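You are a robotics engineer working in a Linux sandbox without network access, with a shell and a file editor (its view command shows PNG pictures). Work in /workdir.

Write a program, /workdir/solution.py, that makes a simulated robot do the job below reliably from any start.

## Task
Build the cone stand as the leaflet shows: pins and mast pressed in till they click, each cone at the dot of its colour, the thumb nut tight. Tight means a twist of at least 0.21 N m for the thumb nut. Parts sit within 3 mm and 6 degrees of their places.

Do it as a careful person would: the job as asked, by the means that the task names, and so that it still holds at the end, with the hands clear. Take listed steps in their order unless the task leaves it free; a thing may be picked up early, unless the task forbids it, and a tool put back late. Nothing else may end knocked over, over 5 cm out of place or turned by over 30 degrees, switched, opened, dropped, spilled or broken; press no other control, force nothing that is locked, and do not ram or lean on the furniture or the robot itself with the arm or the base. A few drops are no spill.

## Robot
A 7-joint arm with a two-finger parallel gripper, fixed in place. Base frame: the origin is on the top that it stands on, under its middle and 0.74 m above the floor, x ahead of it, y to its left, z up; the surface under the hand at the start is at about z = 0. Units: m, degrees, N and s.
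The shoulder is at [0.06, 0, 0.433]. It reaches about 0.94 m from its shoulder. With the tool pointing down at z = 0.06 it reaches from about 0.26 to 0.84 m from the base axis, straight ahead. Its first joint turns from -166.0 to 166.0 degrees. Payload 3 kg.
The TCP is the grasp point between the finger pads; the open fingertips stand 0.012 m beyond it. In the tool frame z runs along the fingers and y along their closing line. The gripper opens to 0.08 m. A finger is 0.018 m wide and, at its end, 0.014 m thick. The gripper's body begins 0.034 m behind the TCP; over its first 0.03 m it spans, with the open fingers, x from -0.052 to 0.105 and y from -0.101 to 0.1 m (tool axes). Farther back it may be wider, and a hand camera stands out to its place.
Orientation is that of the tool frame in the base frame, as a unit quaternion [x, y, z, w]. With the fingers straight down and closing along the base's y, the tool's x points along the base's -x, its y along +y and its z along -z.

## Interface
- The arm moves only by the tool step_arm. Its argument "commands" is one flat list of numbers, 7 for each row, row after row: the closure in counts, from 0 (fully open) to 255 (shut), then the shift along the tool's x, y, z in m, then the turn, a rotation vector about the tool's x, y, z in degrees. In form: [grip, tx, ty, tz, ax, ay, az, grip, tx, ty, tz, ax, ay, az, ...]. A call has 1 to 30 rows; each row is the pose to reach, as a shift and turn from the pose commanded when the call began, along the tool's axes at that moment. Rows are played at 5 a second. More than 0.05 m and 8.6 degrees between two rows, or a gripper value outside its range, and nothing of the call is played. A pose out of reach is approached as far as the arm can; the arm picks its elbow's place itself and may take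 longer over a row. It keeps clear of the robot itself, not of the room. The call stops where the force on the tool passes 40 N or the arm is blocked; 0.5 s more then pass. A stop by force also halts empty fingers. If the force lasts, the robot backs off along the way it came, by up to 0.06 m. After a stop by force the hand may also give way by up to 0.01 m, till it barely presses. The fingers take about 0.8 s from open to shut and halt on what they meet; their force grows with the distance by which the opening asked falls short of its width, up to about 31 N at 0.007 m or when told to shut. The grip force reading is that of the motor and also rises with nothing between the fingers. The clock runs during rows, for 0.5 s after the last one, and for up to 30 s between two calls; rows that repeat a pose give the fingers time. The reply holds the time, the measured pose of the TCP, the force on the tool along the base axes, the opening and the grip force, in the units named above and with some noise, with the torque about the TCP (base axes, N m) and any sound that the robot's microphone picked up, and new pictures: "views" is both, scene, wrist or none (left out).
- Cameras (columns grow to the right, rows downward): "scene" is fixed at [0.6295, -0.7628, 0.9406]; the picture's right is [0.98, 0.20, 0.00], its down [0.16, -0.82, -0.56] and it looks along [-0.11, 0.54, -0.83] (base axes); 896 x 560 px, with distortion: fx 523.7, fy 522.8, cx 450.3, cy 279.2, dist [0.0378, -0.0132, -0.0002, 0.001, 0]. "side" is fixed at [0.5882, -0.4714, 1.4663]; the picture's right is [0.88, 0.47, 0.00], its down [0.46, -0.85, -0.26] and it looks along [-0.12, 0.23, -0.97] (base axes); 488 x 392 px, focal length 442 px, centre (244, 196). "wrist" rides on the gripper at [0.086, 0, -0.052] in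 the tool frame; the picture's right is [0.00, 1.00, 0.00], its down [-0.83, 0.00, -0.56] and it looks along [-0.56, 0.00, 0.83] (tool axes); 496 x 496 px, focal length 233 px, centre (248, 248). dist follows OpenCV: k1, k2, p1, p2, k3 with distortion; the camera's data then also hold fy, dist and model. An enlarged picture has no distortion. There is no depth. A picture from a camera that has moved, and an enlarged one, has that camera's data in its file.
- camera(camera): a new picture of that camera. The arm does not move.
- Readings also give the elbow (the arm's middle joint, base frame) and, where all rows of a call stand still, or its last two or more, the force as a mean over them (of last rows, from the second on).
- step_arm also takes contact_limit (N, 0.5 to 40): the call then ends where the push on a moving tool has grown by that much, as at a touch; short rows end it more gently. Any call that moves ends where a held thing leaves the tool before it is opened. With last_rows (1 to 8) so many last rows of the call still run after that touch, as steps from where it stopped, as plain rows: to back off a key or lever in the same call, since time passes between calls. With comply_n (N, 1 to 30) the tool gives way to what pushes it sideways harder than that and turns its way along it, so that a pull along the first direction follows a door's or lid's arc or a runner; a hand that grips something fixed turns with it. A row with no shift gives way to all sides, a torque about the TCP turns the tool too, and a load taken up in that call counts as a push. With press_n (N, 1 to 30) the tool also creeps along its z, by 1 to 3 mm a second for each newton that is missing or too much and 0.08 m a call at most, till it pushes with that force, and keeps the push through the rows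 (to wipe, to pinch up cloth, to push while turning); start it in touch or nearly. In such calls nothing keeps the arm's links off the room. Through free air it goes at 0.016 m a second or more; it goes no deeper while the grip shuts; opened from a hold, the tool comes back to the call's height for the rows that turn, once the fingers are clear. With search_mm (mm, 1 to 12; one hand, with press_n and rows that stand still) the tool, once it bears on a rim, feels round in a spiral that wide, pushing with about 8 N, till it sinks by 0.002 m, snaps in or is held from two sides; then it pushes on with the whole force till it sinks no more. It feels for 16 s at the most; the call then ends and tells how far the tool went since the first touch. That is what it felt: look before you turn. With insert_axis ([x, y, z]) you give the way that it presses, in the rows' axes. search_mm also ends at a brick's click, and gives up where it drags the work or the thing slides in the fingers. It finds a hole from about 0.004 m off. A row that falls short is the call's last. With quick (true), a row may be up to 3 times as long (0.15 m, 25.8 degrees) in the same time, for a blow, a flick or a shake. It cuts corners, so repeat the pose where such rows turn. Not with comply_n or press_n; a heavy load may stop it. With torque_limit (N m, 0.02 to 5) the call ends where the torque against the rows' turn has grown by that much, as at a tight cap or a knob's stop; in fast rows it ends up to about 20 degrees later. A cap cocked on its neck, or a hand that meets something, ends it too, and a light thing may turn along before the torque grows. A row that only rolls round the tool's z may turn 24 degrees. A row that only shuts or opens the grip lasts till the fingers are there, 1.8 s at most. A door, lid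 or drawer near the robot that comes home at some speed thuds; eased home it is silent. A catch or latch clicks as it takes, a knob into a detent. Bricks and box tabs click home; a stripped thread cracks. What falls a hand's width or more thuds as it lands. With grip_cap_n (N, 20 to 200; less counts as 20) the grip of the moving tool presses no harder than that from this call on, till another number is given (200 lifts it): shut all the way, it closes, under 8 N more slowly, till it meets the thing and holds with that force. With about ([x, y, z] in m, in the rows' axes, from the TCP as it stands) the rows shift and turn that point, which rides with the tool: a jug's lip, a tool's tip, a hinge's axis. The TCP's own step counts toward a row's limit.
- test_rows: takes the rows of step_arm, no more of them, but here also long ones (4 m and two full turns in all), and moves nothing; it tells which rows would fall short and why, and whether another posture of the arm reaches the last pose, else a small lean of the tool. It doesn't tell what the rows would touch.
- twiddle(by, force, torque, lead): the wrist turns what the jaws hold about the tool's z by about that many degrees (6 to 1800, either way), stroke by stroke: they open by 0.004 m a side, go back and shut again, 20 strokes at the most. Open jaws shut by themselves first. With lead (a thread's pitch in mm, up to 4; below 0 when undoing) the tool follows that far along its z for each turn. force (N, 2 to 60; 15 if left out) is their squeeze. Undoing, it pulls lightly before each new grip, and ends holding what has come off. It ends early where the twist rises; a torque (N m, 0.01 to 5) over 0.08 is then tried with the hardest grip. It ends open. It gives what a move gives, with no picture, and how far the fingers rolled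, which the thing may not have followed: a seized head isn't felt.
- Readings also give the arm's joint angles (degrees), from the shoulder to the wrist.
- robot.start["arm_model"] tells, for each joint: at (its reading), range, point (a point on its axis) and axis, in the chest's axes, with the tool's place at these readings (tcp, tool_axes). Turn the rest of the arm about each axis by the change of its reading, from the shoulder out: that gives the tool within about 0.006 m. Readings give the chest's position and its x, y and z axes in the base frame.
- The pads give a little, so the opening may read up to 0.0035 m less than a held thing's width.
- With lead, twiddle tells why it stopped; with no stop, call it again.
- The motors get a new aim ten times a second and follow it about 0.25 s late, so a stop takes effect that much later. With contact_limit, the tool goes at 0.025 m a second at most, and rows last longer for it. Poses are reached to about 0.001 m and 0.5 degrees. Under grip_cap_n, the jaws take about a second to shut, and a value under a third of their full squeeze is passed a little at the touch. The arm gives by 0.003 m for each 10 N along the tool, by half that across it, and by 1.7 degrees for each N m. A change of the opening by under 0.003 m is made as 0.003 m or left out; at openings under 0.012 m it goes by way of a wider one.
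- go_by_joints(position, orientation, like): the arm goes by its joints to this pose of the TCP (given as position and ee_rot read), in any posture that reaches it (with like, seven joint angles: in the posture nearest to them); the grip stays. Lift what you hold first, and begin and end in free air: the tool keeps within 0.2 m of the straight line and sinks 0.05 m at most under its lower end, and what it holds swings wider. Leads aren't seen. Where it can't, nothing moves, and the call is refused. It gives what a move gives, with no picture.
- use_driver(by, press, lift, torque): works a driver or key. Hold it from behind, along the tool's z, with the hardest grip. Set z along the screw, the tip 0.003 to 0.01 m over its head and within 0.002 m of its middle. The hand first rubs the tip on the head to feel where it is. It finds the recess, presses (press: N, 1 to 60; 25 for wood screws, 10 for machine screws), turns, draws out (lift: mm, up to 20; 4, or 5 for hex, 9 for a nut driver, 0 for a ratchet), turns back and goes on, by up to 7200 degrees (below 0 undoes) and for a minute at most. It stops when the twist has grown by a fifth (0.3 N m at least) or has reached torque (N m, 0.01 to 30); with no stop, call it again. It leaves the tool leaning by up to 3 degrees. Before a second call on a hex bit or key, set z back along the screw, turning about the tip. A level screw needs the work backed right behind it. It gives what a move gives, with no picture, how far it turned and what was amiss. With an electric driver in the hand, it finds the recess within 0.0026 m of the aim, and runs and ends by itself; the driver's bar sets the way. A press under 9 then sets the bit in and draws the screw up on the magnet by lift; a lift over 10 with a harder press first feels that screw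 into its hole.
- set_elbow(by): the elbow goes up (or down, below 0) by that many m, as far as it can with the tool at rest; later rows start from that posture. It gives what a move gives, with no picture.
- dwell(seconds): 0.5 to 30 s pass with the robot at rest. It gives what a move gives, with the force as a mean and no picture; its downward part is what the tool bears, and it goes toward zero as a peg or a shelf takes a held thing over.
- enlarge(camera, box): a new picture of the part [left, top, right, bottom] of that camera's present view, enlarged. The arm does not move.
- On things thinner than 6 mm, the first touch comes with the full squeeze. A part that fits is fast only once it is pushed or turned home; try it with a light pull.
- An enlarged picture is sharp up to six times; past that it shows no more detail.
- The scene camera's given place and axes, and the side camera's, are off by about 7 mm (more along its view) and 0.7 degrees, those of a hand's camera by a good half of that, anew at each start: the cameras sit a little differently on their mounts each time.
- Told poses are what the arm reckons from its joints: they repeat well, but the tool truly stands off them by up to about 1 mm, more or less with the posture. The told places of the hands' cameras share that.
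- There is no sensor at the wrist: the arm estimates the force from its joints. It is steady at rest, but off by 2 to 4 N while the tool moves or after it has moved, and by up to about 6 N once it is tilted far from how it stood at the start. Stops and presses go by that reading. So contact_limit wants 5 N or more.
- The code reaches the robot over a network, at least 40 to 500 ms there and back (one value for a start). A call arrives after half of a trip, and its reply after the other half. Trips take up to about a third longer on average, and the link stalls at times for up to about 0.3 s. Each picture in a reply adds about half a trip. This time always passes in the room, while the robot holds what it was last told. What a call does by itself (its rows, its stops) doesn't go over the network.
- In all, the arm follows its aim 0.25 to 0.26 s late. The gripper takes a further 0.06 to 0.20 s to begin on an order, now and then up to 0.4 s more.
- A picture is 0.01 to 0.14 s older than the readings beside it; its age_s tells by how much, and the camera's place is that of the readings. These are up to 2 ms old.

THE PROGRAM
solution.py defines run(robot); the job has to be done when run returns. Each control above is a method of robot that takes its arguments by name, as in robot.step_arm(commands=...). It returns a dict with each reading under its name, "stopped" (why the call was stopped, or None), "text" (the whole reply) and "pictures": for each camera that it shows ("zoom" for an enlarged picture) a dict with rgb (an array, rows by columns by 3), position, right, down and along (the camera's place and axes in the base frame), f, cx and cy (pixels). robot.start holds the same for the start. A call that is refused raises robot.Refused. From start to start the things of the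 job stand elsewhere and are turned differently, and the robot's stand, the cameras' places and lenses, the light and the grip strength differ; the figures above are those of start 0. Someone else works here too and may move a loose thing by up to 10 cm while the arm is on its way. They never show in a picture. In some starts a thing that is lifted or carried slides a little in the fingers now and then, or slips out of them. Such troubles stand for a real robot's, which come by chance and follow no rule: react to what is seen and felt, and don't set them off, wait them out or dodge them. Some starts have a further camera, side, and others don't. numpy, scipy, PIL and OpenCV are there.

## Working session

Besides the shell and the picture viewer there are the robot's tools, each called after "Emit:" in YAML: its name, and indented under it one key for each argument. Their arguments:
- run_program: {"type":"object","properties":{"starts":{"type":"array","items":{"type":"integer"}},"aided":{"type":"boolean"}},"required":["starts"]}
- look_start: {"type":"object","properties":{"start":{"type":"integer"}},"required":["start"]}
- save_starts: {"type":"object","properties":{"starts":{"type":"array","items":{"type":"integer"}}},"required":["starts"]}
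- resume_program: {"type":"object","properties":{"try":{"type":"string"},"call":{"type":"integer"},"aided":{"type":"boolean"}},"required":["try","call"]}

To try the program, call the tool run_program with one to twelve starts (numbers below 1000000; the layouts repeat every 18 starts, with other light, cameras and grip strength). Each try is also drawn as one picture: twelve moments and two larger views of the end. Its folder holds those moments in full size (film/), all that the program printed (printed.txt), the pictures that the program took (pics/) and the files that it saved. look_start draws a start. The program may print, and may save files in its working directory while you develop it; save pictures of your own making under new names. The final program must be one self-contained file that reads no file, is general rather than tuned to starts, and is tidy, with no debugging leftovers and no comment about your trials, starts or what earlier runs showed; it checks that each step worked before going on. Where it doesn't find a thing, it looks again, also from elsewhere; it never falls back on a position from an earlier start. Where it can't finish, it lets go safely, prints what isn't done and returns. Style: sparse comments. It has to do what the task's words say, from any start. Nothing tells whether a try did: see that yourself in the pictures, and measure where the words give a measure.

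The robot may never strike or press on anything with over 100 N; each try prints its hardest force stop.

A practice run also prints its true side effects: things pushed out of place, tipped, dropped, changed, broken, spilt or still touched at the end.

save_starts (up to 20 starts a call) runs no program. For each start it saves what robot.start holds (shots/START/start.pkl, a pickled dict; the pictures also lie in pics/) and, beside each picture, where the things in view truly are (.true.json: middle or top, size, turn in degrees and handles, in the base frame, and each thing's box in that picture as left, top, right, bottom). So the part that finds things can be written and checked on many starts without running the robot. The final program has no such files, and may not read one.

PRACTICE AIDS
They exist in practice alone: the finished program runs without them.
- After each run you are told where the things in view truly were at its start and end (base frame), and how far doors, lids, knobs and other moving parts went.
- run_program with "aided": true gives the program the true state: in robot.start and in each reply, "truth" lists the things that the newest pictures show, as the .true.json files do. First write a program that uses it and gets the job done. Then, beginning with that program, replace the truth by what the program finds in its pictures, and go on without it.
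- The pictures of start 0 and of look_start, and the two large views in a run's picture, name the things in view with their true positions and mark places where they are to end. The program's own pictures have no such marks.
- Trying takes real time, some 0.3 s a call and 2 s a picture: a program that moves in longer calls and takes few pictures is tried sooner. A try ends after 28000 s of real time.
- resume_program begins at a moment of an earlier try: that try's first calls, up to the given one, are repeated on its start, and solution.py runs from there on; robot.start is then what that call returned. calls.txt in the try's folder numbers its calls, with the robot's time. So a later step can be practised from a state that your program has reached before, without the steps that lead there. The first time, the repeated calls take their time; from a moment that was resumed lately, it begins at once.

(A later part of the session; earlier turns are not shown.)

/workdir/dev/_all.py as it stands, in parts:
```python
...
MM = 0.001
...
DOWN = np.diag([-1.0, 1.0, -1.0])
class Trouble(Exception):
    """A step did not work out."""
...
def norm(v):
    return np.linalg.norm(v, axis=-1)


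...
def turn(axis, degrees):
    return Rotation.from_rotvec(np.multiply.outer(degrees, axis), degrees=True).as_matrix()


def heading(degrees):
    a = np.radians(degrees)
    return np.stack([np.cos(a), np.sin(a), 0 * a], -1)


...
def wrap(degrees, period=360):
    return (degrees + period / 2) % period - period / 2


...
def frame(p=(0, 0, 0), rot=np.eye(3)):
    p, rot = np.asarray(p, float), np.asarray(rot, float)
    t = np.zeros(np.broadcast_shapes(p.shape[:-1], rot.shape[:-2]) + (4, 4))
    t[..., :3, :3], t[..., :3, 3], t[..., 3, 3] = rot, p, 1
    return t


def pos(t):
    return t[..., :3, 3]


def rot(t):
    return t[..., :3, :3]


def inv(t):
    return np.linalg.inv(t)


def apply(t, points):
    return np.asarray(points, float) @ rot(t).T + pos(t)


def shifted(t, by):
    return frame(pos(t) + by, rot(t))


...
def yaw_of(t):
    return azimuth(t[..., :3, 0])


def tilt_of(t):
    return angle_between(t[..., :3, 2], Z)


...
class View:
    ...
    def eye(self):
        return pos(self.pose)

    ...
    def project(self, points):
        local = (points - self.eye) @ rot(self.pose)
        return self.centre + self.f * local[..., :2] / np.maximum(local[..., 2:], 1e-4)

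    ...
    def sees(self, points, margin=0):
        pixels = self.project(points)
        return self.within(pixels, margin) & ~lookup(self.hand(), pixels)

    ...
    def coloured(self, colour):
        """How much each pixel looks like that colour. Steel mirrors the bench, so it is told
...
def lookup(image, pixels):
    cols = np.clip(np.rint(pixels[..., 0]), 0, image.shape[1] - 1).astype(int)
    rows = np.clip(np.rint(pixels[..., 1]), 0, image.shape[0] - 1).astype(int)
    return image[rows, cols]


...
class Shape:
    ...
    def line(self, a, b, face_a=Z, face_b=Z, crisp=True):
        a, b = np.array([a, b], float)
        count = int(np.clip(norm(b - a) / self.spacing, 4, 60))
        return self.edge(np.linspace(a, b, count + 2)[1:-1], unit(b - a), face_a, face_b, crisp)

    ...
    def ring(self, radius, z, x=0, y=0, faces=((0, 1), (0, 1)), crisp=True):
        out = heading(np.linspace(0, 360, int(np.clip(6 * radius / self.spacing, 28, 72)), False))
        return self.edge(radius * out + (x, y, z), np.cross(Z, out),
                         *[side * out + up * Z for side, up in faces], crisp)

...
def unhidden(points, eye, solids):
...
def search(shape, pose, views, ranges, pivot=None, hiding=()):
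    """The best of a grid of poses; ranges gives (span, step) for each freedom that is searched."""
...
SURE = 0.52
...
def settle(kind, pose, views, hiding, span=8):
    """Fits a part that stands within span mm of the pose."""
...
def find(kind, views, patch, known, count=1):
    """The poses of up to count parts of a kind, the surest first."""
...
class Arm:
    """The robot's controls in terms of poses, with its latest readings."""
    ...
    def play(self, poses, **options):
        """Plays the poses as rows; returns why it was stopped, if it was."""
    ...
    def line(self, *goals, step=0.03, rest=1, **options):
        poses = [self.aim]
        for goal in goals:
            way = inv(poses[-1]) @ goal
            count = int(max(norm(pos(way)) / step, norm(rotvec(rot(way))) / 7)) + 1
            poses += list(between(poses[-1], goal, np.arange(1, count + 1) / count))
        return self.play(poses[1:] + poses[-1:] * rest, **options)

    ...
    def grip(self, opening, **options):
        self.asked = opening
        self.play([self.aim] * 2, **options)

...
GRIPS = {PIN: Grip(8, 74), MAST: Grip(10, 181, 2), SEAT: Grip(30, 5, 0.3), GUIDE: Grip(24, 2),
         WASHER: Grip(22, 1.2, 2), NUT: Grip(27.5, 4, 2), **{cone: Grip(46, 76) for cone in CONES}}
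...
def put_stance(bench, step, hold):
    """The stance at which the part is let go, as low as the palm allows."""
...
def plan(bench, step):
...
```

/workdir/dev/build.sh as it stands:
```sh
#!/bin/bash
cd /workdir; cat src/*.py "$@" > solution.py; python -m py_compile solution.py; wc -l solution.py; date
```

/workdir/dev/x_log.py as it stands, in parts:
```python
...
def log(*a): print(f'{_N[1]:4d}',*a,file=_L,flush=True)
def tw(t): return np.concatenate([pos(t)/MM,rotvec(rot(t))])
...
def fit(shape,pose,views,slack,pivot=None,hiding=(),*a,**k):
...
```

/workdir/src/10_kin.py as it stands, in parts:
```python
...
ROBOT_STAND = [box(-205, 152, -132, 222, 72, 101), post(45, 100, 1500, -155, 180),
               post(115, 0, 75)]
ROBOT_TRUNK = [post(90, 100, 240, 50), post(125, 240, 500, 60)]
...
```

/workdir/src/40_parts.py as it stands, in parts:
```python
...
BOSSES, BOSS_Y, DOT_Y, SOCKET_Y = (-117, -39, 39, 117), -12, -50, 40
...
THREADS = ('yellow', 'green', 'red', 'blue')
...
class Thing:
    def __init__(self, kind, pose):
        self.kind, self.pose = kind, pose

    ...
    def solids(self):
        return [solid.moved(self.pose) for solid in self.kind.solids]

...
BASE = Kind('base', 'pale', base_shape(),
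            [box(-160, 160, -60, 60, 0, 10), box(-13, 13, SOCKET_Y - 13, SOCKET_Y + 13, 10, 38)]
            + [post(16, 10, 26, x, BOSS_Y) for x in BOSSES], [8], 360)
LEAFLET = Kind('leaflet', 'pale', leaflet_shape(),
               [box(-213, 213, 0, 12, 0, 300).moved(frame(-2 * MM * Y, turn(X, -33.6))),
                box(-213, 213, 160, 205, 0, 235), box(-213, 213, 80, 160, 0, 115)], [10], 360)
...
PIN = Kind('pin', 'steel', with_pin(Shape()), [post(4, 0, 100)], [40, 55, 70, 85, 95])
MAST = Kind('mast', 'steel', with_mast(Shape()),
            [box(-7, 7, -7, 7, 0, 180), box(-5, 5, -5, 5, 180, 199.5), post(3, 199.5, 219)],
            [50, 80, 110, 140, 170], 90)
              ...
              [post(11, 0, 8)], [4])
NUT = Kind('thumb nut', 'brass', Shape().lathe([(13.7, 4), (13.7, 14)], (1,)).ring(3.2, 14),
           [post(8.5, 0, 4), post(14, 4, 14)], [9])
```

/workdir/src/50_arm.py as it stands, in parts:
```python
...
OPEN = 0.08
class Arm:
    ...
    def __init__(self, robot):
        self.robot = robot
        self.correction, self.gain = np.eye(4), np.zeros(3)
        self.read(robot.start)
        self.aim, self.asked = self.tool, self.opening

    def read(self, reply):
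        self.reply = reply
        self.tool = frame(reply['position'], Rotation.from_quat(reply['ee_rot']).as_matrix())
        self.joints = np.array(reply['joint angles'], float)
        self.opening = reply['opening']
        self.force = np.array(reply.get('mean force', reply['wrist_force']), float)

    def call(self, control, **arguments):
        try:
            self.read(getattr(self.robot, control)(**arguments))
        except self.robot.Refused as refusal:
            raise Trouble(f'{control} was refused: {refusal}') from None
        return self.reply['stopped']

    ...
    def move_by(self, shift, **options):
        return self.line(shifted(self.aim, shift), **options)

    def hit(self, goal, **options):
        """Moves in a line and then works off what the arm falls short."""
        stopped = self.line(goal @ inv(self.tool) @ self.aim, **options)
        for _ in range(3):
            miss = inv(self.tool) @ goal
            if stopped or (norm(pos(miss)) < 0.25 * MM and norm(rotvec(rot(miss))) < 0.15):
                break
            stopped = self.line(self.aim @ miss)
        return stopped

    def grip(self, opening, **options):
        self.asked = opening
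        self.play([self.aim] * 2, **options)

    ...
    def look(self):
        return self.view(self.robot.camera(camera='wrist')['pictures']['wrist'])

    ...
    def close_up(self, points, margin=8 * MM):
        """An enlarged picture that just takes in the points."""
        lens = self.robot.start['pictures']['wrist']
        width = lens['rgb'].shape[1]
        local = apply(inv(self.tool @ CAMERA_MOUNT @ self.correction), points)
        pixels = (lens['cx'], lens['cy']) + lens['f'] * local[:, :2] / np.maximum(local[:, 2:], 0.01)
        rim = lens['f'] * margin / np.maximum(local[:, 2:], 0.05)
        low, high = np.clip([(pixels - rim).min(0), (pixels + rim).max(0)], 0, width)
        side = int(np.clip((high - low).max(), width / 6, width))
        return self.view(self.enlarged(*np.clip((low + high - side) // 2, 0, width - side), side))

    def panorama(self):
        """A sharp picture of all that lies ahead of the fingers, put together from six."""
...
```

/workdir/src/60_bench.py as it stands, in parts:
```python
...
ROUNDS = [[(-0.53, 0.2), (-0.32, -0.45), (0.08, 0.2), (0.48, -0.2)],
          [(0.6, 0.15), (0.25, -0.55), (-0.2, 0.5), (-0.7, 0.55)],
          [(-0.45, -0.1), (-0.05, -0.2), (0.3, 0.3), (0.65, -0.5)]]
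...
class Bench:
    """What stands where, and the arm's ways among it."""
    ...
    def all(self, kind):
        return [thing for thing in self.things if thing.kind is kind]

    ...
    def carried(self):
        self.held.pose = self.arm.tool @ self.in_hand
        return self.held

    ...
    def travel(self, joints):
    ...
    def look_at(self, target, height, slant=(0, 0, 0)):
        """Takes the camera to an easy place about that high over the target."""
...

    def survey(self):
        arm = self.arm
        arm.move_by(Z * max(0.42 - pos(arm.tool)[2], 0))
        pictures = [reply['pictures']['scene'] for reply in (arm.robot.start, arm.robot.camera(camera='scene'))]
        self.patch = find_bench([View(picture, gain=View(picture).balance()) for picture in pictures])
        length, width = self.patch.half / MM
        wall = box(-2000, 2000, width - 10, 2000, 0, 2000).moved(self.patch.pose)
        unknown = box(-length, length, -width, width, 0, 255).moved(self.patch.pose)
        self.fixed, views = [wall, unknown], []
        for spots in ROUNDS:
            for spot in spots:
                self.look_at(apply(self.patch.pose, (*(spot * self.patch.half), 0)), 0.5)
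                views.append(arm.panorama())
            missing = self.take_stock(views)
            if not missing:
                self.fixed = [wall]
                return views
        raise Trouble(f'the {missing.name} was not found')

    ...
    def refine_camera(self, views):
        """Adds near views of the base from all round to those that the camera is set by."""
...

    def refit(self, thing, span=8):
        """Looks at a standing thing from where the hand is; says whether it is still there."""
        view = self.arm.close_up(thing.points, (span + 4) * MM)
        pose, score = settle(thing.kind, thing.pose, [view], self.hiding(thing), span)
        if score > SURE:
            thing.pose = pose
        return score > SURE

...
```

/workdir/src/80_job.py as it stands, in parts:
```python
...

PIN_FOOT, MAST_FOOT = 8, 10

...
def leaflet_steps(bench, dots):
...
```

Emit:
resume_program:
  try: "009_start14"
  call: 500
  aided: true

```text
start 14: the program ran to its end; ended at 926 s after 42 calls; force stops 0; side effects: none; picture: runs/010_start14/film.png
truly, at the start (base frame, m): cone stand base middle [0.538, 0.283, 0.019], turned 1.0 degrees; cone seat middle [0.262, 0.469, 0.014], turned 160.0 degrees; yellow overlock cone middle [0.912, 0.131, 0.055], turned -82.0 degrees; cone seat middle [0.411, 0.402, 0.014], turned -50.0 degrees; green overlock cone middle [0.778, 0.203, 0.055], turned 46.0 degrees; cone seat middle [0.198, 0.207, 0.014], turned -116.0 degrees; red overlock cone middle [0.885, 0.273, 0.055], turned -121.0 degrees; cone seat middle [0.332, -0.038, 0.014], turned -29.0 degrees; blue overlock cone middle [0.79, 0.304, 0.055], turned 134.0 degrees; thread guide middle [0.504, 0.135, 0.01], turned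 -13.0 degrees; thick washer middle [0.69, 0.106, 0.004], turned -118.0 degrees; spool pin middle [0.067, 0.336, 0.055], turned 1.0 degrees; spool pin middle [0.107, 0.337, 0.055], turned 1.0 degrees; spool pin middle [0.147, 0.337, 0.055], turned 1.0 degrees; spool pin middle [0.187, 0.338, 0.055], turned 1.0 degrees; square mast middle [0.232, 0.339, 0.115], turned 1.0 degrees
truly, at the end (base frame, m): cone stand base middle [0.538, 0.283, 0.019], turned 1.0 degrees; cone seat middle [0.655, 0.273, 0.04], turned 74.0 degrees; yellow overlock cone middle [0.422, 0.269, 0.085], turned 120.0 degrees; cone seat middle [0.411, 0.402, 0.014], turned -50.0 degrees; green overlock cone middle [0.778, 0.203, 0.055], turned 46.0 degrees; cone seat middle [0.198, 0.207, 0.014], turned -116.0 degrees; red overlock cone middle [0.885, 0.273, 0.055], turned -121.0 degrees; cone seat middle [0.422, 0.269, 0.04], turned 114.0 degrees; blue overlock cone middle [0.79, 0.304, 0.055], turned 134.0 degrees; thread guide middle [0.538, 0.3, 0.2], turned 0.0 degrees; thick washer middle [0.538, 0.324, 0.214], turned 8.0 degrees; spool pin middle [0.421, 0.269, 0.06], turned -139.0 degrees; spool pin middle [0.499, 0.271, 0.06], turned 142.0 degrees; spool pin middle [0.577, 0.272, 0.06], turned 141.0 degrees; spool pin middle [0.655, 0.274, 0.06], turned -140.0 degrees; square mast middle [0.537, 0.323, 0.12], turned 91.0 degrees
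[{'name': 'square mast', 'centre': [0.537, 0.323, 0.12], 'size': [0.014, 0.014, 0.219], 'yaw': 91.0, 'tilt': 0, 'foot_top_z': [0.01, 0.229]}]
(-99.2 -0.05 41.0) (-102.0 -0.08 41.0) (-105.1 -0.09 41.0) 
(-102.0 -0.09 41.0) (-99.2 -0.06 41.0) (-96.2 -0.01 41.0) 
(-99.0 0.02 41.0) (-102.2 -0.11 41.0) 
(-104.9 0.11 27.2) (-107.8 0.03 27.2) (-111.0 0.03 27.0) (-114.1 -0.03 26.6) (-117.3 -0.11 26.2) (-119.8 0.20 26.2) (-122.6 0.27 26.2) (-125.4 0.26 26.2) (-128.3 0.36 26.2) (-131.3 0.39 26.4) (-134.7 0.25 26.8) (-137.4 0.21 27.0) (-140.6 0.20 27.2) (-143.6 0.20 27.2) (-146.8 0.11 27.4) (-149.7 0.07 27.2) (-153.0 -0.03 27.2) (-155.9 -0.07 26.8) (-158.9 -0.14 26.4) (-162.1 -0.06 26.2) (-164.6 0.17 26.2) (-167.2 0.25 26.2) (-170.6 0.27 26.8) (-173.6 0.26 27.0) (-176.7 0.22 27.2) 
0.3 ['fingers rolled: 200.0', 'strokes: 3'] [0.539, 0.3238, 0.2347]
0.4 ['fingers rolled: 200.0', 'strokes: 2'] [0.5375, 0.3228, 0.2341]
0.5 ['fingers rolled: 200.0', 'strokes: 2'] [0.5366, 0.3234, 0.234]
0.7 ['fingers rolled: 200.0', 'strokes: 2'] [0.5371, 0.323, 0.2338]
1.0 ['fingers rolled: 200.0', 'strokes: 2'] [0.5371, 0.3238, 0.2337]
2 ['fingers rolled: 200.0', 'strokes: 3'] [0.5371, 0.3228, 0.2338]
```

```bash
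cd /workdir && cat > dev/x_exp2.py <<'E'
def run(robot):
    arm=Arm(robot);home=frame(pos(arm.tool),turn(Z,yaw_of(arm.tool)+180)@DOWN)
    for t,g in ((.1,.04),(.2,.04),(.25,0),(.3,0),(.35,0),(.4,0),(.5,0),(.6,0),(.8,0)):
        arm.line(home);arm.grip(g);y=yaw_of(arm.tool);t0=arm.reply['wrist_torque'][2];o=arm.opening
        s=arm.play([arm.aim@frame(rot=turn(Z,2.5*i)) for i in range(1,25)],torque_limit=t)
        print(t,g,f"{wrap(y-yaw_of(arm.tool)):.1f} {t0} {arm.reply['wrist_torque'][2]:.2f} {o/MM:.1f} {arm.opening/MM:.1f} {arm.reply['grip_force']} {arm.reply.get('heard','')}",s and s[:90])
        arm.grip(.04)
E
dev/build.sh dev/x_exp2.py
```

```text
1329 solution.py
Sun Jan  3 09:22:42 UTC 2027
```

Emit:
resume_program:
  try: "009_start14"
  call: 500

```text
start 14: the program ran to its end; ended at 831 s after 36 calls; force stops 0; side effects: none; picture: runs/011_start14/film.png
truly, at the start (base frame, m): cone stand base middle [0.538, 0.283, 0.019], turned 1.0 degrees; cone seat middle [0.262, 0.469, 0.014], turned 160.0 degrees; yellow overlock cone middle [0.912, 0.131, 0.055], turned -82.0 degrees; cone seat middle [0.411, 0.402, 0.014], turned -50.0 degrees; green overlock cone middle [0.778, 0.203, 0.055], turned 46.0 degrees; cone seat middle [0.198, 0.207, 0.014], turned -116.0 degrees; red overlock cone middle [0.885, 0.273, 0.055], turned -121.0 degrees; cone seat middle [0.332, -0.038, 0.014], turned -29.0 degrees; blue overlock cone middle [0.79, 0.304, 0.055], turned 134.0 degrees; thread guide middle [0.504, 0.135, 0.01], turned -13.0 degrees; thick washer middle [0.69, 0.106, 0.004], turned -118.0 degrees; spool pin middle [0.067, 0.336, 0.055], turned 1.0 degrees; spool pin middle [0.107, 0.337, 0.055], turned 1.0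 degrees; spool pin middle [0.147, 0.337, 0.055], turned 1.0 degrees; spool pin middle [0.187, 0.338, 0.055], turned 1.0 degrees; square mast middle [0.232, 0.339, 0.115], turned 1.0 degrees
truly, at the end (base frame, m): cone stand base middle [0.538, 0.283, 0.019], turned 1.0 degrees; cone seat middle [0.655, 0.273, 0.04], turned 74.0 degrees; yellow overlock cone middle [0.422, 0.269, 0.085], turned 120.0 degrees; cone seat middle [0.411, 0.402, 0.014], turned -50.0 degrees; green overlock cone middle [0.778, 0.203, 0.055], turned 46.0 degrees; cone seat middle [0.198, 0.207, 0.014], turned -116.0 degrees; red overlock cone middle [0.885, 0.273, 0.055], turned -121.0 degrees; cone seat middle [0.422, 0.269, 0.04], turned 114.0 degrees; blue overlock cone middle [0.79, 0.304, 0.055], turned 134.0 degrees; thread guide middle [0.538, 0.3, 0.2], turned 0.0 degrees; thick washer middle [0.538, 0.324, 0.214], turned 8.0 degrees; spool pin middle [0.499, 0.271, 0.06], turned 142.0 degrees; spool pin middle [0.577, 0.272, 0.06], turned 141.0 degrees; spool pin middle [0.655, 0.274, 0.06], turned -140.0 degrees; square mast middle [0.537, 0.323, 0.12], turned 91.0 degrees; thumb nut middle [0.537, 0.323, 0.225], turned 87.0 degrees
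0.1 0.04 60.3 0.02 -0.10 41.0 41.0 0.1  None
0.2 0.04 59.8 -0.13 -0.14 41.0 41.0 0.1  None
0.25 0 0.6 -0.02 -0.10 27.2 27.2 32.4  stopped in row 2: the torque grew by the amount asked; the commanded pose is now the measu
0.3 0 1.3 -0.04 -0.17 27.2 27.2 31.8  stopped in row 2: the torque grew by the amount asked; the commanded pose is now the measu
0.35 0 2.0 -0.12 -0.25 27.0 27.2 31.8  stopped in row 3: the torque grew by the amount asked; the commanded pose is now the measu
0.4 0 25.5 -0.06 -0.11 27.0 26.2 31.7  stopped in row 12: the torque grew by the amount asked; the commanded pose is now the meas
0.5 0 35.6 -0.1 -0.07 27.0 26.4 31.7  stopped in row 16: the torque grew by the amount asked; the commanded pose is now the meas
0.6 0 60.1 -0.01 0.00 26.4 27.0 31.6  None
0.8 0 59.8 0.05 0.14 26.4 27.0 31.6  None
```

```bash
cd /workdir
python - <<'E'
p='/workdir/src/50_arm.py';s=open(p).read()
a=s.index("    def hit(");b=s.index("    def grip(")
s=s[:a]+s[b:]
s=s.replace("self.correction, self.gain = np.eye(4), np.zeros(3)","self.correction, self.gain, self.sounds = np.eye(4), np.zeros(3), ''")
s=s.replace("        self.opening = reply['opening']\n","        self.opening = reply['opening']\n        self.sounds += str(reply.get('heard', ''))\n")
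s=s.replace("side = int(np.clip((high - low).max(), width / 6, width))","least = max(width / 6, lens['f'] * 0.09 / max(local[:, 2].mean(), 0.05))\n        side = int(min(max((high - low).max(), least), width))")
open(p,'w').write(s)
p='/workdir/src/40_parts.py';s=open(p).read()
s=s.replace(".ring(3.2, 14)",".ring(3.15, 13.5)")
s=s.replace("self.kind, self.pose = kind, pose","self.kind, self.pose, self.mounted = kind, pose, False")
open(p,'w').write(s)
p='/workdir/src/60_bench.py';s=open(p).read()
s=s[:s.index("    def refit(")]+'''    def dot_colours(self, views):
        base, = self.all(BASE)
        dots = apply(base.pose, [(x * MM, DOT_Y * MM, 10 * MM) for x in BOSSES])
        votes = {colour: sum(view.sees(dots) * lookup(view.coloured(colour), view.project(dots))
                             for view in views) for colour in THREADS}
        order = max(itertools.permutations(THREADS),
                    key=lambda colours: sum(votes[colour][i] for i, colour in enumerate(colours)))
        if sum(votes[colour][i] > 0 for i, colour in enumerate(order)) < 3:
            raise Trouble('the colours of the dots cannot be read')
        return order

    def shift(self, thing, pose):
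        for rider in self.things:
            if rider.mounted and thing.kind is BASE:
                rider.pose = pose @ inv(thing.pose) @ rider.pose
        thing.pose = pose

    def refit(self, thing, span=8):
        """Looks at a thing from where the hand is; says whether it is still there."""
        view = self.arm.close_up(thing.points, (span + 4) * MM)
        pose, score = settle(thing.kind, thing.pose, [view], self.hiding(thing), span)
        if score > SURE:
            self.shift(thing, pose)
        return score > SURE

    def glance(self):
        """Finds again whatever in view has left its place; says whether all was as known."""
        view, strays = self.arm.look(), []
        for thing in self.things:
            if thing.kind.colour == 'steel' or thing.kind is LEAFLET or thing.mounted or thing is self.held:
                continue
            points = np.vstack([0.6 * solid.points() + 0.4 * pos(solid.pose) for solid in thing.solids])
            seen = view.sees(points, 4) & unhidden(points, view.eye, self.hiding(thing) + ROBOT_TRUNK)
            if seen.mean() > 0.5 and lookup(view.coloured(thing.kind.colour), view.project(points[seen])).mean() < 0.5:
                strays.append(thing)
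        strays = [thing for thing in strays if not self.refit(thing)]
        for thing in strays:
            self.seek(thing)
        return not strays

    def seek(self, thing):
        """Looks for a thing round its last place, then all over the bench."""
        last = pos(thing.pose) * (1, 1, 0)
        rounds = [[(last, 0.42, 0.1 * heading(yaw)) for yaw in (0, 120, 240)]]
        rounds += [[(self.spot(share), 0.5) for share in shares] for shares in ROUNDS]
        views = []
        for stations in rounds:
            for station in stations:
                self.look_at(*station)
                views.append(self.arm.panorama())
            poses = find(thing.kind, views, self.patch, self.solids(thing) + ROBOT_STAND[:1])
            if poses:
                return self.shift(thing, poses[0])
        raise Trouble(f'the {thing.kind.name} is nowhere to be seen')

    def check_hold(self):
        """Measures how the held thing sits between the fingers; says whether it sat still."""
        thing, tool = self.carried(), self.arm.tool
        shape, before = thing.kind.shape, thing.points
        views, hiding = [self.arm.close_up(before, 12 * MM)], self.hiding(thing)
        pose, score = fit(shape, thing.pose, views, (1.5, 0.4, 1, 0.3, 3, 1), tool, hiding)
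        if score < 0.65:
            views = [self.arm.close_up(before, 0.015 + 0.3 * thing.kind.height)]
            for lean in range(-40, 41, 10):
                turned = tool @ frame(rot=turn(Y, lean)) @ self.in_hand
                guess = search(shape, turned, views, {0: (12, 1.2), 2: (12, 3), 4: (5, 1)}, tool, hiding)
                other = fit(shape, guess, views, (3, 0.4, 3, 1, 3, 2), tool, hiding)
                if other[1] > score + 0.02:
                    pose, score = other
        if score < 0.4:
            raise Trouble(f'the {thing.kind.name} does not show between the fingers')
        self.in_hand = inv(tool) @ pose
        return norm(self.carried().points - before).max() < 2 * MM

'''
s=s.replace("self.look_at(apply(self.patch.pose, (*(spot * self.patch.half), 0)), 0.5)","self.look_at(self.spot(share), 0.5)").replace("for spots in ROUNDS:\n            for spot in spots:","for shares in ROUNDS:\n            for share in shares:")
s=s.replace("    def survey(self):",'''    def spot(self, share):
        return apply(self.patch.pose, (*(share * self.patch.half), 0))

    def survey(self):''')
open(p,'w').write(s)
p='/workdir/src/80_job.py';s=open(p).read()
s=s.replace("PIN_FOOT, MAST_FOOT = 8, 10","PIN_FOOT, MAST_FOOT = 10, 10")
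s+='''
class Builder:
    def __init__(self, robot):
        self.arm = Arm(robot)
        self.bench = Bench(self.arm)
        self.way_out = None

    def carry_out(self, step):
        bench = self.bench
        for _ in range(6):
            try:
                if not bench.held:
                    self.fetch(step)
                self.mount(step)
                return
            except Trouble as trouble:
                print(f'{step.thing.kind.name}: {trouble}')
                self.recover()
        raise Trouble(f'the {step.thing.kind.name} could not be fitted')

    def recover(self):
        arm, bench = self.arm, self.bench
        self.withdraw()
        arm.call('dwell', seconds=1)
        if bench.held and arm.opening < 3 * MM:
            bench.held = None

    def withdraw(self):
        goal, self.way_out = self.way_out, None
        return goal is not None and self.arm.line(goal, step=0.012)

    def fetch(self, step):
        arm, bench, thing = self.arm, self.bench, step.thing
        arm.grip(OPEN)
        bench.look_at(pos(thing.pose), 0.4)
        bench.glance()
        choice = plan(bench, step)
        if np.isinf(choice[0]):
            raise Trouble('no grip fits')
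        self.pick(thing, choice[3])

    def pick(self, thing, stance):
        arm, bench, grip = self.arm, self.bench, GRIPS[thing.kind]
        hold = inv(thing.pose) @ stance.tool
        bench.travel(stance.joints)
        if not bench.refit(thing):
            bench.seek(thing)
            raise Trouble('it has been moved')
        self.way_out = shifted(thing.pose @ hold, stance.way)
        arm.asked = grip.opening
        arm.line(shifted(thing.pose @ hold, 0.6 * stance.way))
        if not bench.refit(thing, 4):
            raise Trouble('it has been moved')
        if arm.line(thing.pose @ hold, step=0.005, contact_limit=12):
            raise Trouble('the hand met something')
        arm.grip(0)
        if abs(arm.opening - grip.width) > 5 * MM:
            arm.grip(grip.opening)
            raise Trouble('the fingers missed it')
        bench.held, bench.in_hand = thing, inv(arm.tool) @ thing.pose
        bench.in_hand[1, 3] = 0
        stopped = self.withdraw()
        if stopped:
            raise Trouble(f'lifting it was stopped: {stopped}')

    def bring(self, step):
        """Brings the held part just over its place; returns the tool's pose at that place
        and how far above it the hand has to stay."""
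        arm, bench = self.arm, self.bench
        bench.check_hold()
        for _ in range(5):
            stance, fall = put_stance(bench, step, inv(bench.in_hand))
            if np.isinf(stance.cost):
                raise Trouble('it cannot be fitted in this grip')
            spin = inv(step.goal) @ shifted(stance.tool, -fall * Z) @ bench.in_hand
            bench.travel(stance.joints)
            if not bench.refit(step.base):
                bench.seek(step.base)
            elif bench.check_hold():
                self.way_out = shifted(step.goal @ spin @ inv(bench.in_hand), stance.way + fall * Z)
                arm.line(shifted(step.goal @ spin @ inv(bench.in_hand), (step.depth + 6 * MM) * Z), step=0.012)
                if bench.refit(step.base, 3) and bench.check_hold():
                    return step.goal @ spin @ inv(bench.in_hand), fall
                self.withdraw()
        raise Trouble('it does not stay still')

    def mount(self, step):
        arm, bench, thing = self.arm, self.bench, step.thing
        home, fall = self.bring(step)
        self.way_out = shifted(home, (step.depth + 0.04) * Z)
        arm.sounds = ''
        self.lower(home, step.depth, fall, SHORT_OF_HOME.get(thing.kind, 2) * MM)
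        if thing.kind in (PIN, MAST):
            self.press(home)
        if thing.kind is NUT:
            self.tighten(home)
        bench.held, thing.pose = None, home @ bench.in_hand
        arm.grip(GRIPS[thing.kind].opening)
        self.withdraw()
        arm.grip(OPEN)
        if not self.is_home(step):
            raise Trouble('it is not in its place')
        thing.mounted = True

    def height(self, home):
        return (pos(self.arm.tool) - pos(home))[2]

    def lower(self, home, depth, fall, leeway):
        arm = self.arm
        arm.line(shifted(home, (depth + 2 * MM) * Z))
        for _ in range(3):
            arm.line(shifted(home, (fall or -2 * MM) * Z), step=3 * MM, contact_limit=10)
            if self.height(home) < fall + leeway:
                return
            arm.play([arm.aim] * 3, press_n=9, search_mm=3, insert_axis=(-Z @ rot(arm.aim)).tolist())
        raise Trouble('it does not go down')

    def press(self, home):
        arm = self.arm
        for _ in range(15):
            if 'snap' in arm.sounds or arm.force[2] > 31 or arm.move_by(-2 * MM * Z, step=MM):
                break
        if 'snap' not in arm.sounds:
            raise Trouble('it did not click')
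        arm.line(shifted(home, self.height(home) * Z))

    def tighten(self, home):
        arm = self.arm
        for _ in range(6):
            stopped = arm.call('twiddle', by=600, force=15, torque=0.33, lead=1.0)
            arm.aim, arm.asked = arm.tool, GRIPS[NUT].opening
            arm.line(shifted(home, max(self.height(home), 0) * Z))
            if stopped:
                return
        raise Trouble('it does not get tight')

    def is_home(self, step):
        thing = step.thing
        view = self.arm.close_up(thing.points)
        pose, score = fit(thing.kind.shape, step.goal, [view], (0.5, 0.5, 1.5, 0.5, 0.5, 2),
                          hiding=self.bench.hiding(thing))
        return score > 0.45 and norm(pos(pose) - pos(step.goal)) < 2.5 * MM


SHORT_OF_HOME = {PIN: 9, MAST: 9, NUT: 10}


def run(robot):
    builder = Builder(robot)
    bench = builder.bench
    try:
        views = bench.refine_camera(bench.survey())
        for step in leaflet_steps(bench, bench.dot_colours(views)):
            builder.carry_out(step)
    except Trouble as trouble:
        print(f'Not finished: {trouble}')
'''
open(p,'w').write(s)
E
cat >> dev/x_log.py <<'E'
def _wrap(c,n,f):
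    o=getattr(c,n)
    def g(s,*a,**k):
        log(n.upper(),f(s,*a));return o(s,*a,**k)
    setattr(c,n,g)
_wrap(Builder,'carry_out',lambda s,st:st.thing.kind.name)
_wrap(Builder,'pick',lambda s,t,st,*a:f'{t.kind.name} {pos(t.pose)/MM} lean {180-tilt_of(st.tool):.0f} cost {st.cost:.1f}')
_wrap(Builder,'is_home',lambda s,st:'')
_wrap(Bench,'seek',lambda s,t,*a:f'{t.kind.name} {pos(t.pose)/MM}')
_wrap(Bench,'dot_colours',lambda s,*a:tw(s.arm.correction))
_pr=print
def print(*a,**k):
    if 'file' in k: return _pr(*a,**k)
    log('PRINT',*a);_pr(_N[1],str(a[0])[:110])
_pan=Arm.panorama
def _pano(s):
    v=_pan(s);pickle.dump({**v.__dict__,'kept':{}},open(f'fits/p{_N[1]:04d}.pkl','wb'));return v
Arm.panorama=_pano
E
dev/build.sh dev/x_log.py; df -h /workdir | tail -1; du -sh runs/009_start14
```

```text
1579 solution.py
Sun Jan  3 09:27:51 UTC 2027
/dev/vda        252G  2.6G   79G   4% /
117M	runs/009_start14
```

Emit:
run_program:
  starts: [22,26,28,29,32,33,34,35]
  aided: true

```text
start 22: the program did not end by itself; ended at 95 s after 77 calls; force stops 0; side effects: none; picture: runs/012_start22/film.png
truly, at the start (base frame, m): cone stand base middle [0.479, 0.24, 0.019], turned -9.0 degrees; cone seat middle [0.222, 0.202, 0.014], turned -81.0 degrees; yellow overlock cone middle [0.83, 0.156, 0.055], turned 59.0 degrees; cone seat middle [0.418, -0.063, 0.014], turned 127.0 degrees; green overlock cone middle [0.727, -0.014, 0.055], turned 69.0 degrees; cone seat middle [0.225, 0.38, 0.014], turned 38.0 degrees; red overlock cone middle [0.84, 0.289, 0.055], turned -22.0 degrees; cone seat middle [0.19, 0.493, 0.014], turned 1.0 degrees; blue overlock cone middle [0.709, 0.255, 0.055], turned -141.0 degrees; thread guide middle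 [0.404, 0.097, 0.01], turned 3.0 degrees; thick washer middle [0.572, 0.052, 0.004], turned 127.0 degrees; spool pin middle [0.06, 0.285, 0.055], turned 0.0 degrees; spool pin middle [0.1, 0.285, 0.055], turned 0.0 degrees; spool pin middle [0.14, 0.285, 0.055], turned 0.0 degrees; spool pin middle [0.18, 0.285, 0.055], turned 0.0 degrees; square mast middle [0.225, 0.285, 0.115], turned 0.0 degrees
truly, at the end (base frame, m): cone stand base middle [0.479, 0.24, 0.019], turned -9.0 degrees; cone seat middle [0.222, 0.202, 0.014], turned -81.0 degrees; yellow overlock cone middle [0.83, 0.156, 0.055], turned 59.0 degrees; cone seat middle [0.418, -0.063, 0.014], turned 127.0 degrees; green overlock cone middle [0.727, -0.014, 0.055], turned 69.0 degrees; cone seat middle [0.225, 0.38, 0.014], turned 38.0 degrees; red overlock cone middle [0.84, 0.289, 0.055], turned -22.0 degrees; cone seat middle [0.19, 0.493, 0.014], turned 1.0 degrees; blue overlock cone middle [0.709, 0.255, 0.055], turned -141.0 degrees; thread guide middle [0.404, 0.097, 0.01], turned 3.0 degrees; thick washer middle [0.572, 0.052, 0.004], turned 127.0 degrees; spool pin middle [0.06, 0.285, 0.055], turned 0.0 degrees; spool pin middle [0.1, 0.285, 0.055], turned 0.0 degrees; spool pin middle [0.14, 0.285, 0.055], turned 0.0 degrees; spool pin middle [0.18, 0.285, 0.055], turned 0.0 degrees; square mast middle [0.225, 0.285, 0.115], turned 0.0 degrees

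start 26: the program ran to its end; ended at 720 s after 369 calls; force stops 0; side effects: cs yellow is still touched; picture: runs/012_start26/film.png
truly, at the start (base frame, m): cone stand base middle [0.496, 0.365, 0.019], turned -91.0 degrees; cone seat middle [0.259, 0.051, 0.014], turned -125.0 degrees; yellow overlock cone middle [0.902, 0.203, 0.055], turned 55.0 degrees; cone seat middle [0.343, 0.256, 0.014], turned 129.0 degrees; green overlock cone middle [0.701, 0.018, 0.055], turned 32.0 degrees; cone seat middle [0.432, 0.046, 0.014], turned 126.0 degrees; red overlock cone middle [0.736, 0.196, 0.055], turned -42.0 degrees; cone seat middle [0.221, 0.225, 0.014], turned 61.0 degrees; blue overlock cone middle [0.626, 0.301, 0.055], turned 42.0 degrees; thread guide middle [0.48, 0.146, 0.01], turned 0.0 degrees; thick washer middle [0.523, 0.02, 0.004], turned -11.0 degrees; spool pin middle [0.165, 0.459, 0.055], turned -9.0 degrees; spool pin middle [0.205, 0.453, 0.055], turned -9.0 degrees; spool pin middle [0.244, 0.447, 0.055], turned -9.0 degrees; spool pin middle [0.284, 0.441, 0.055], turned -9.0 degrees; square mast middle [0.328, 0.434, 0.115], turned -9.0 degrees
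truly, at the end (base frame, m): cone stand base middle [0.496, 0.365, 0.019], turned -91.0 degrees; cone seat middle [0.485, 0.482, 0.04], turned 166.0 degrees; yellow overlock cone middle [0.902, 0.203, 0.295], turned 55.0 degrees; cone seat middle [0.484, 0.326, 0.04], turned 149.0 degrees; green overlock cone middle [0.701, 0.018, 0.055], turned 32.0 degrees; cone seat middle [0.483, 0.248, 0.04], turned 125.0 degrees; red overlock cone middle [0.736, 0.196, 0.055], turned -42.0 degrees; cone seat middle [0.485, 0.405, 0.04], turned -50.0 degrees; blue overlock cone middle [0.626, 0.301, 0.055], turned 42.0 degrees; thread guide middle [0.48, 0.146, 0.01], turned 0.0 degrees; thick washer middle [0.523, 0.02, 0.004], turned -11.0 degrees; spool pin middle [0.485, 0.482, 0.06], turned 139.0 degrees; spool pin middle [0.485, 0.404, 0.06], turned -131.0 degrees; square mast middle [0.328, 0.434, 0.115], turned -9.0 degrees; thumb nut middle [0.586, 0.041, 0.007], turned -1.0 degrees; leaflet middle [0.853, 0.497, 0.133], turned -4.0 degrees
202 pin: it does not stay still
353 yellow cone: go_by_joints was refused: it found no way there; nothing moved
356 yellow cone: go_by_joints was refused: it found no way there; nothing moved
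359 yellow cone: go_by_joints was refused: it found no way there; nothing moved
362 yellow cone: go_by_joints was refused: it found no way there; nothing moved
365 yellow cone: go_by_joints was refused: it found no way there; nothing moved
368 yellow cone: go_by_joints was refused: it found no way there; nothing moved
369 Not finished: the yellow cone could not be fitted

start 28: the program did not end by itself; ended at 21 s after 38 calls; force stops 0; side effects: none; picture: runs/012_start28/film.png
truly, at the start (base frame, m): cone stand base middle [0.443, 0.45, 0.019], turned -89.0 degrees; cone seat middle [0.19, 0.193, 0.014], turned 35.0 degrees; yellow overlock cone middle [0.862, 0.261, 0.055], turned 121.0 degrees; cone seat middle [0.295, 0.037, 0.014], turned -165.0 degrees; green overlock cone middle [0.617, 0.327, 0.055], turned -85.0 degrees; cone seat middle [0.29, 0.4, 0.014], turned -128.0 degrees; red overlock cone middle [0.818, 0.362, 0.055], turned -71.0 degrees; cone seat middle [0.398, 0.077, 0.014], turned -77.0 degrees; blue overlock cone middle [0.725, 0.344, 0.055], turned 55.0 degrees; thread guide middle [0.603, 0.069, 0.01], turned -158.0 degrees; thick washer middle [0.384, 0.239, 0.004], turned -176.0 degrees; spool pin middle [0.033, 0.326, 0.055], turned 25.0 degrees; spool pin middle [0.07, 0.343, 0.055], turned 25.0 degrees; spool pin middle [0.106, 0.36, 0.055], turned 25.0 degrees; spool pin middle [0.142, 0.377, 0.055], turned 25.0 degrees; square mast middle [0.183, 0.396, 0.115], turned 25.0 degrees
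truly, at the end (base frame, m): cone stand base middle [0.443, 0.45, 0.019], turned -89.0 degrees; cone seat middle [0.19, 0.193, 0.014], turned 35.0 degrees; yellow overlock cone middle [0.862, 0.261, 0.055], turned 121.0 degrees; cone seat middle [0.295, 0.037, 0.014], turned -165.0 degrees; green overlock cone middle [0.617, 0.327, 0.055], turned -85.0 degrees; cone seat middle [0.29, 0.4, 0.014], turned -128.0 degrees; red overlock cone middle [0.818, 0.362, 0.055], turned -71.0 degrees; cone seat middle [0.398, 0.077, 0.014], turned -77.0 degrees; blue overlock cone middle [0.725, 0.344, 0.055], turned 55.0 degrees; thread guide middle [0.603, 0.069, 0.01], turned -158.0 degrees; thick washer middle [0.384, 0.239, 0.004], turned -176.0 degrees; spool pin middle [0.033, 0.326, 0.055], turned 25.0 degrees; spool pin middle [0.07, 0.343, 0.055], turned 25.0 degrees; spool pin middle [0.106, 0.36, 0.055], turned 25.0 degrees; spool pin middle [0.142, 0.377, 0.055], turned 25.0 degrees; square mast middle [0.183, 0.396, 0.115], turned 25.0 degrees

start 29: the program ran to its end; ended at 333 s after 193 calls; force stops 0; side effects: cs pin is still touched; picture: runs/012_start29/film.png
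truly, at the start (base frame, m): cone stand base middle [0.451, 0.219, 0.019], turned -2.0 degrees; cone seat middle [0.13, 0.486, 0.014], turned -66.0 degrees; yellow overlock cone middle [0.798, 0.151, 0.055], turned 103.0 degrees; cone seat middle [0.465, 0.0, 0.014], turned -19.0 degrees; green overlock cone middle [0.706, 0.113, 0.055], turned 17.0 degrees; cone seat middle [0.173, 0.134, 0.014], turned -8.0 degrees; red overlock cone middle [0.861, 0.264, 0.055], turned -159.0 degrees; cone seat middle [0.34, 0.502, 0.014], turned -142.0 degrees; blue overlock cone middle [0.674, 0.248, 0.055], turned -10.0 degrees; thread guide middle [0.445, 0.091, 0.01], turned 2.0 degrees; thick washer middle [0.447, 0.353, 0.004], turned 94.0 degrees; spool pin middle [0.081, 0.288, 0.055], turned -5.0 degrees; spool pin middle [0.12, 0.285, 0.055], turned -5.0 degrees; spool pin middle [0.16, 0.282, 0.055], turned -5.0 degrees; spool pin middle [0.2, 0.278, 0.055], turned -5.0 degrees; square mast middle [0.245, 0.274, 0.115], turned -5.0 degrees
truly, at the end (base frame, m): cone stand base middle [0.451, 0.219, 0.019], turned -2.0 degrees; cone seat middle [0.13, 0.486, 0.014], turned -66.0 degrees; yellow overlock cone middle [0.798, 0.151, 0.055], turned 103.0 degrees; cone seat middle [0.465, 0.0, 0.014], turned -19.0 degrees; green overlock cone middle [0.706, 0.113, 0.055], turned 17.0 degrees; cone seat middle [0.173, 0.134, 0.014], turned -8.0 degrees; red overlock cone middle [0.861, 0.264, 0.055], turned -159.0 degrees; cone seat middle [0.34, 0.502, 0.014], turned -142.0 degrees; blue overlock cone middle [0.674, 0.248, 0.055], turned -10.0 degrees; thread guide middle [0.445, 0.091, 0.01], turned 2.0 degrees; thick washer middle [0.447, 0.353, 0.004], turned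 94.0 degrees; spool pin middle [0.334, 0.21, 0.062], turned -143.0 degrees; spool pin middle [0.412, 0.208, 0.06], turned -2.0 degrees; spool pin middle [0.49, 0.206, 0.06], turned -120.0 degrees; spool pin middle [0.2, 0.278, 0.13], turned -6.0 degrees; square mast middle [0.245, 0.275, 0.115], turned -5.0 degrees
182 pin: there is no free way for the arm
184 pin: there is no free way for the arm
186 pin: there is no free way for the arm
188 pin: there is no free way for the arm
190 pin: there is no free way for the arm
192 pin: there is no free way for the arm
193 Not finished: the pin could not be fitted

start 32: the program ran to its end; ended at 1152 s after 616 calls; force stops 0; side effects: none; picture: runs/012_start32/film.png
truly, at the start (base frame, m): cone stand base middle [0.538, 0.283, 0.019], turned 1.0 degrees; cone seat middle [0.262, 0.469, 0.014], turned 160.0 degrees; yellow overlock cone middle [0.912, 0.131, 0.055], turned -82.0 degrees; cone seat middle [0.411, 0.402, 0.014], turned -50.0 degrees; green overlock cone middle [0.778, 0.203, 0.055], turned 46.0 degrees; cone seat middle [0.198, 0.207, 0.014], turned -116.0 degrees; red overlock cone middle [0.885, 0.273, 0.055], turned -121.0 degrees; cone seat middle [0.332, -0.038, 0.014], turned -29.0 degrees; blue overlock cone middle [0.79, 0.304, 0.055], turned 134.0 degrees; thread guide middle [0.504, 0.135, 0.01], turned -13.0 degrees; thick washer middle [0.69, 0.106, 0.004], turned -118.0 degrees; spool pin middle [0.067, 0.336, 0.055], turned 1.0 degrees; spool pin middle [0.107, 0.337, 0.055], turned 1.0 degrees; spool pin middle [0.147, 0.337, 0.055], turned 1.0 degrees; spool pin middle [0.187, 0.338, 0.055], turned 1.0 degrees; square mast middle [0.232, 0.339, 0.115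], turned 1.0 degrees
truly, at the end (base frame, m): cone stand base middle [0.538, 0.283, 0.019], turned 1.0 degrees; cone seat middle [0.578, 0.273, 0.04], turned -45.0 degrees; yellow overlock cone middle [0.422, 0.269, 0.085], turned 108.0 degrees; cone seat middle [0.656, 0.274, 0.04], turned -130.0 degrees; green overlock cone middle [0.499, 0.272, 0.085], turned -73.0 degrees; cone seat middle [0.422, 0.269, 0.04], turned -4.0 degrees; red overlock cone middle [0.578, 0.272, 0.085], turned 60.0 degrees; cone seat middle [0.5, 0.271, 0.04], turned 28.0 degrees; blue overlock cone middle [0.656, 0.274, 0.085], turned 175.0 degrees; thread guide middle [0.538, 0.3, 0.2], turned 1.0 degrees; thick washer middle [0.538, 0.324, 0.214], turned -129.0 degrees; spool pin middle [0.499, 0.271, 0.061], turned 141.0 degrees; spool pin middle [0.577, 0.272, 0.061], turned 141.0 degrees; spool pin middle [0.655, 0.274, 0.061], turned -124.0 degrees; square mast middle [0.537, 0.323, 0.12], turned -179.0 degrees; thumb nut middle [0.537, 0.323, 0.225], turned -45.0 degrees
198 pin: it does not stay still
271 seat: the arm was stopped on its way: the held thing left the tool; the commanded pose is now the measured one

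start 33: the program ran to its end; ended at 1384 s after 625 calls; force stops 0; side effects: none; picture: runs/012_start33/film.png
truly, at the start (base frame, m): cone stand base middle [0.468, 0.322, 0.019], turned 2.0 degrees; cone seat middle [0.033, 0.536, 0.014], turned -56.0 degrees; yellow overlock cone middle [0.83, 0.093, 0.055], turned -32.0 degrees; cone seat middle [0.213, 0.097, 0.014], turned 38.0 degrees; green overlock cone middle [0.788, 0.234, 0.055], turned 119.0 degrees; cone seat middle [0.218, 0.188, 0.014], turned -157.0 degrees; red overlock cone middle [0.896, 0.26, 0.055], turned -148.0 degrees; cone seat middle [0.433, 0.47, 0.014], turned -74.0 degrees; blue overlock cone middle [0.701, 0.262, 0.055], turned -76.0 degrees; thread guide middle [0.417, 0.095, 0.01], turned -74.0 degrees; thick washer middle [0.266, 0.285, 0.004], turned 65.0 degrees; spool pin middle [0.094, 0.383, 0.055], turned 11.0 degrees; spool pin middle [0.134, 0.39, 0.055], turned 11.0 degrees; spool pin middle [0.173, 0.398, 0.055], turned 11.0 degrees; spool pin middle [0.212, 0.406, 0.055], turned 11.0 degrees; square mast middle [0.256, 0.415, 0.115], turned 11.0 degrees
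truly, at the end (base frame, m): cone stand base middle [0.468, 0.322, 0.019], turned 2.0 degrees; cone seat middle [0.507, 0.312, 0.04], turned 17.0 degrees; yellow overlock cone middle [0.351, 0.305, 0.085], turned -100.0 degrees; cone seat middle [0.429, 0.309, 0.04], turned -69.0 degrees; green overlock cone middle [0.429, 0.309, 0.085], turned -50.0 degrees; cone seat middle [0.351, 0.305, 0.04], turned -145.0 degrees; red overlock cone middle [0.507, 0.312, 0.085], turned 34.0 degrees; cone seat middle [0.585, 0.315, 0.04], turned -145.0 degrees; blue overlock cone middle [0.585, 0.315, 0.085], turned 96.0 degrees; thread guide middle [0.467, 0.339, 0.2], turned 2.0 degrees; thick washer middle [0.466, 0.363, 0.214], turned 137.0 degrees; spool pin middle [0.351, 0.306, 0.061], turned 82.0 degrees; spool pin middle [0.429, 0.309, 0.06], turned -38.0 degrees; spool pin middle [0.507, 0.312, 0.061], turned 42.0 degrees; spool pin middle [0.585, 0.315, 0.06], turned -120.0 degrees; square mast middle [0.466, 0.362, 0.12], turned 92.0 degrees
444 mast: it does not go down
477 mast: it does not go down
512 mast: it does not go down

start 34: the program did not end by itself; ended at 28 s after 38 calls; force stops 0; side effects: none; picture: runs/012_start34/film.png
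truly, at the start (base frame, m): cone stand base middle [0.527, 0.275, 0.019], turned 0.0 degrees; cone seat middle [0.17, 0.095, 0.014], turned -32.0 degrees; yellow overlock cone middle [0.857, 0.119, 0.055], turned -159.0 degrees; cone seat middle [0.397, 0.491, 0.014], turned -69.0 degrees; green overlock cone middle [0.763, 0.095, 0.055], turned -14.0 degrees; cone seat middle [0.243, 0.527, 0.014], turned 96.0 degrees; red overlock cone middle [0.883, 0.277, 0.055], turned -20.0 degrees; cone seat middle [0.242, 0.199, 0.014], turned 168.0 degrees; blue overlock cone middle [0.754, 0.209, 0.055], turned -131.0 degrees; thread guide middle [0.364, 0.033, 0.01], turned -164.0 degrees; thick washer middle [0.472, 0.465, 0.004], turned 38.0 degrees; spool pin middle [0.076, 0.329, 0.055], turned -5.0 degrees; spool pin middle [0.116, 0.325, 0.055], turned -5.0 degrees; spool pin middle [0.156, 0.321, 0.055], turned -5.0 degrees; spool pin middle [0.196, 0.318, 0.055], turned -5.0 degrees; square mast middle [0.241, 0.313, 0.115], turned -5.0 degrees
truly, at the end (base frame, m): cone stand base middle [0.527, 0.275, 0.019], turned 0.0 degrees; cone seat middle [0.17, 0.095, 0.014], turned -32.0 degrees; yellow overlock cone middle [0.857, 0.119, 0.055], turned -159.0 degrees; cone seat middle [0.397, 0.491, 0.014], turned -69.0 degrees; green overlock cone middle [0.763, 0.095, 0.055], turned -14.0 degrees; cone seat middle [0.243, 0.527, 0.014], turned 96.0 degrees; red overlock cone middle [0.883, 0.277, 0.055], turned -20.0 degrees; cone seat middle [0.242, 0.199, 0.014], turned 168.0 degrees; blue overlock cone middle [0.754, 0.209, 0.055], turned -131.0 degrees; thread guide middle [0.364, 0.033, 0.01], turned -164.0 degrees; thick washer middle [0.472, 0.465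, 0.004], turned 38.0 degrees; spool pin middle [0.076, 0.329, 0.055], turned -5.0 degrees; spool pin middle [0.116, 0.325, 0.055], turned -5.0 degrees; spool pin middle [0.156, 0.321, 0.055], turned -5.0 degrees; spool pin middle [0.196, 0.318, 0.055], turned -5.0 degrees; square mast middle [0.241, 0.313, 0.115], turned -5.0 degrees

start 35: the program did not end by itself; ended at 81 s after 74 calls; force stops 0; side effects: none; picture: runs/012_start35/film.png
truly, at the start (base frame, m): cone stand base middle [0.49, 0.372, 0.019], turned -86.0 degrees; cone seat middle [0.453, -0.033, 0.014], turned -172.0 degrees; yellow overlock cone middle [0.874, 0.017, 0.055], turned 101.0 degrees; cone seat middle [0.355, -0.02, 0.014], turned 46.0 degrees; green overlock cone middle [0.579, 0.062, 0.055], turned -78.0 degrees; cone seat middle [0.121, 0.336, 0.014], turned -86.0 degrees; red overlock cone middle [0.877, 0.134, 0.055], turned -110.0 degrees; cone seat middle [0.222, 0.199, 0.014], turned 148.0 degrees; blue overlock cone middle [0.794, 0.31, 0.055], turned -15.0 degrees; thread guide middle [0.482, 0.154, 0.01], turned 1.0 degrees; thick washer middle [0.677, 0.18, 0.004], turned -52.0 degrees; spool pin middle [0.205, 0.376, 0.055], turned 4.0 degrees; spool pin middle [0.245, 0.379, 0.055], turned 4.0 degrees; spool pin middle [0.285, 0.382, 0.055], turned 4.0 degrees; spool pin middle [0.325, 0.384, 0.055], turned 4.0 degrees; square mast middle [0.37, 0.387, 0.115], turned 4.0 degrees
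truly, at the end (base frame, m): cone stand base middle [0.49, 0.372, 0.019], turned -86.0 degrees; cone seat middle [0.453, -0.033, 0.014], turned -172.0 degrees; yellow overlock cone middle [0.874, 0.017, 0.055], turned 101.0 degrees; cone seat middle [0.355, -0.02, 0.014], turned 46.0 degrees; green overlock cone middle [0.579, 0.062, 0.055], turned -78.0 degrees; cone seat middle [0.121, 0.336, 0.014], turned -86.0 degrees; red overlock cone middle [0.877, 0.134, 0.055], turned -110.0 degrees; cone seat middle [0.222, 0.199, 0.014], turned 148.0 degrees; blue overlock cone middle [0.794, 0.31, 0.055], turned -15.0 degrees; thread guide middle [0.482, 0.154, 0.01], turned 1.0 degrees; thick washer middle [0.677, 0.18, 0.004], turned -52.0 degrees; spool pin middle [0.205, 0.376, 0.055], turned 4.0 degrees; spool pin middle [0.245, 0.379, 0.055], turned 4.0 degrees; spool pin middle [0.285, 0.382, 0.055], turned 4.0 degrees; spool pin middle [0.325, 0.384, 0.055], turned 4.0 degrees; square mast middle [0.37, 0.387, 0.115], turned 4.0 degrees
```

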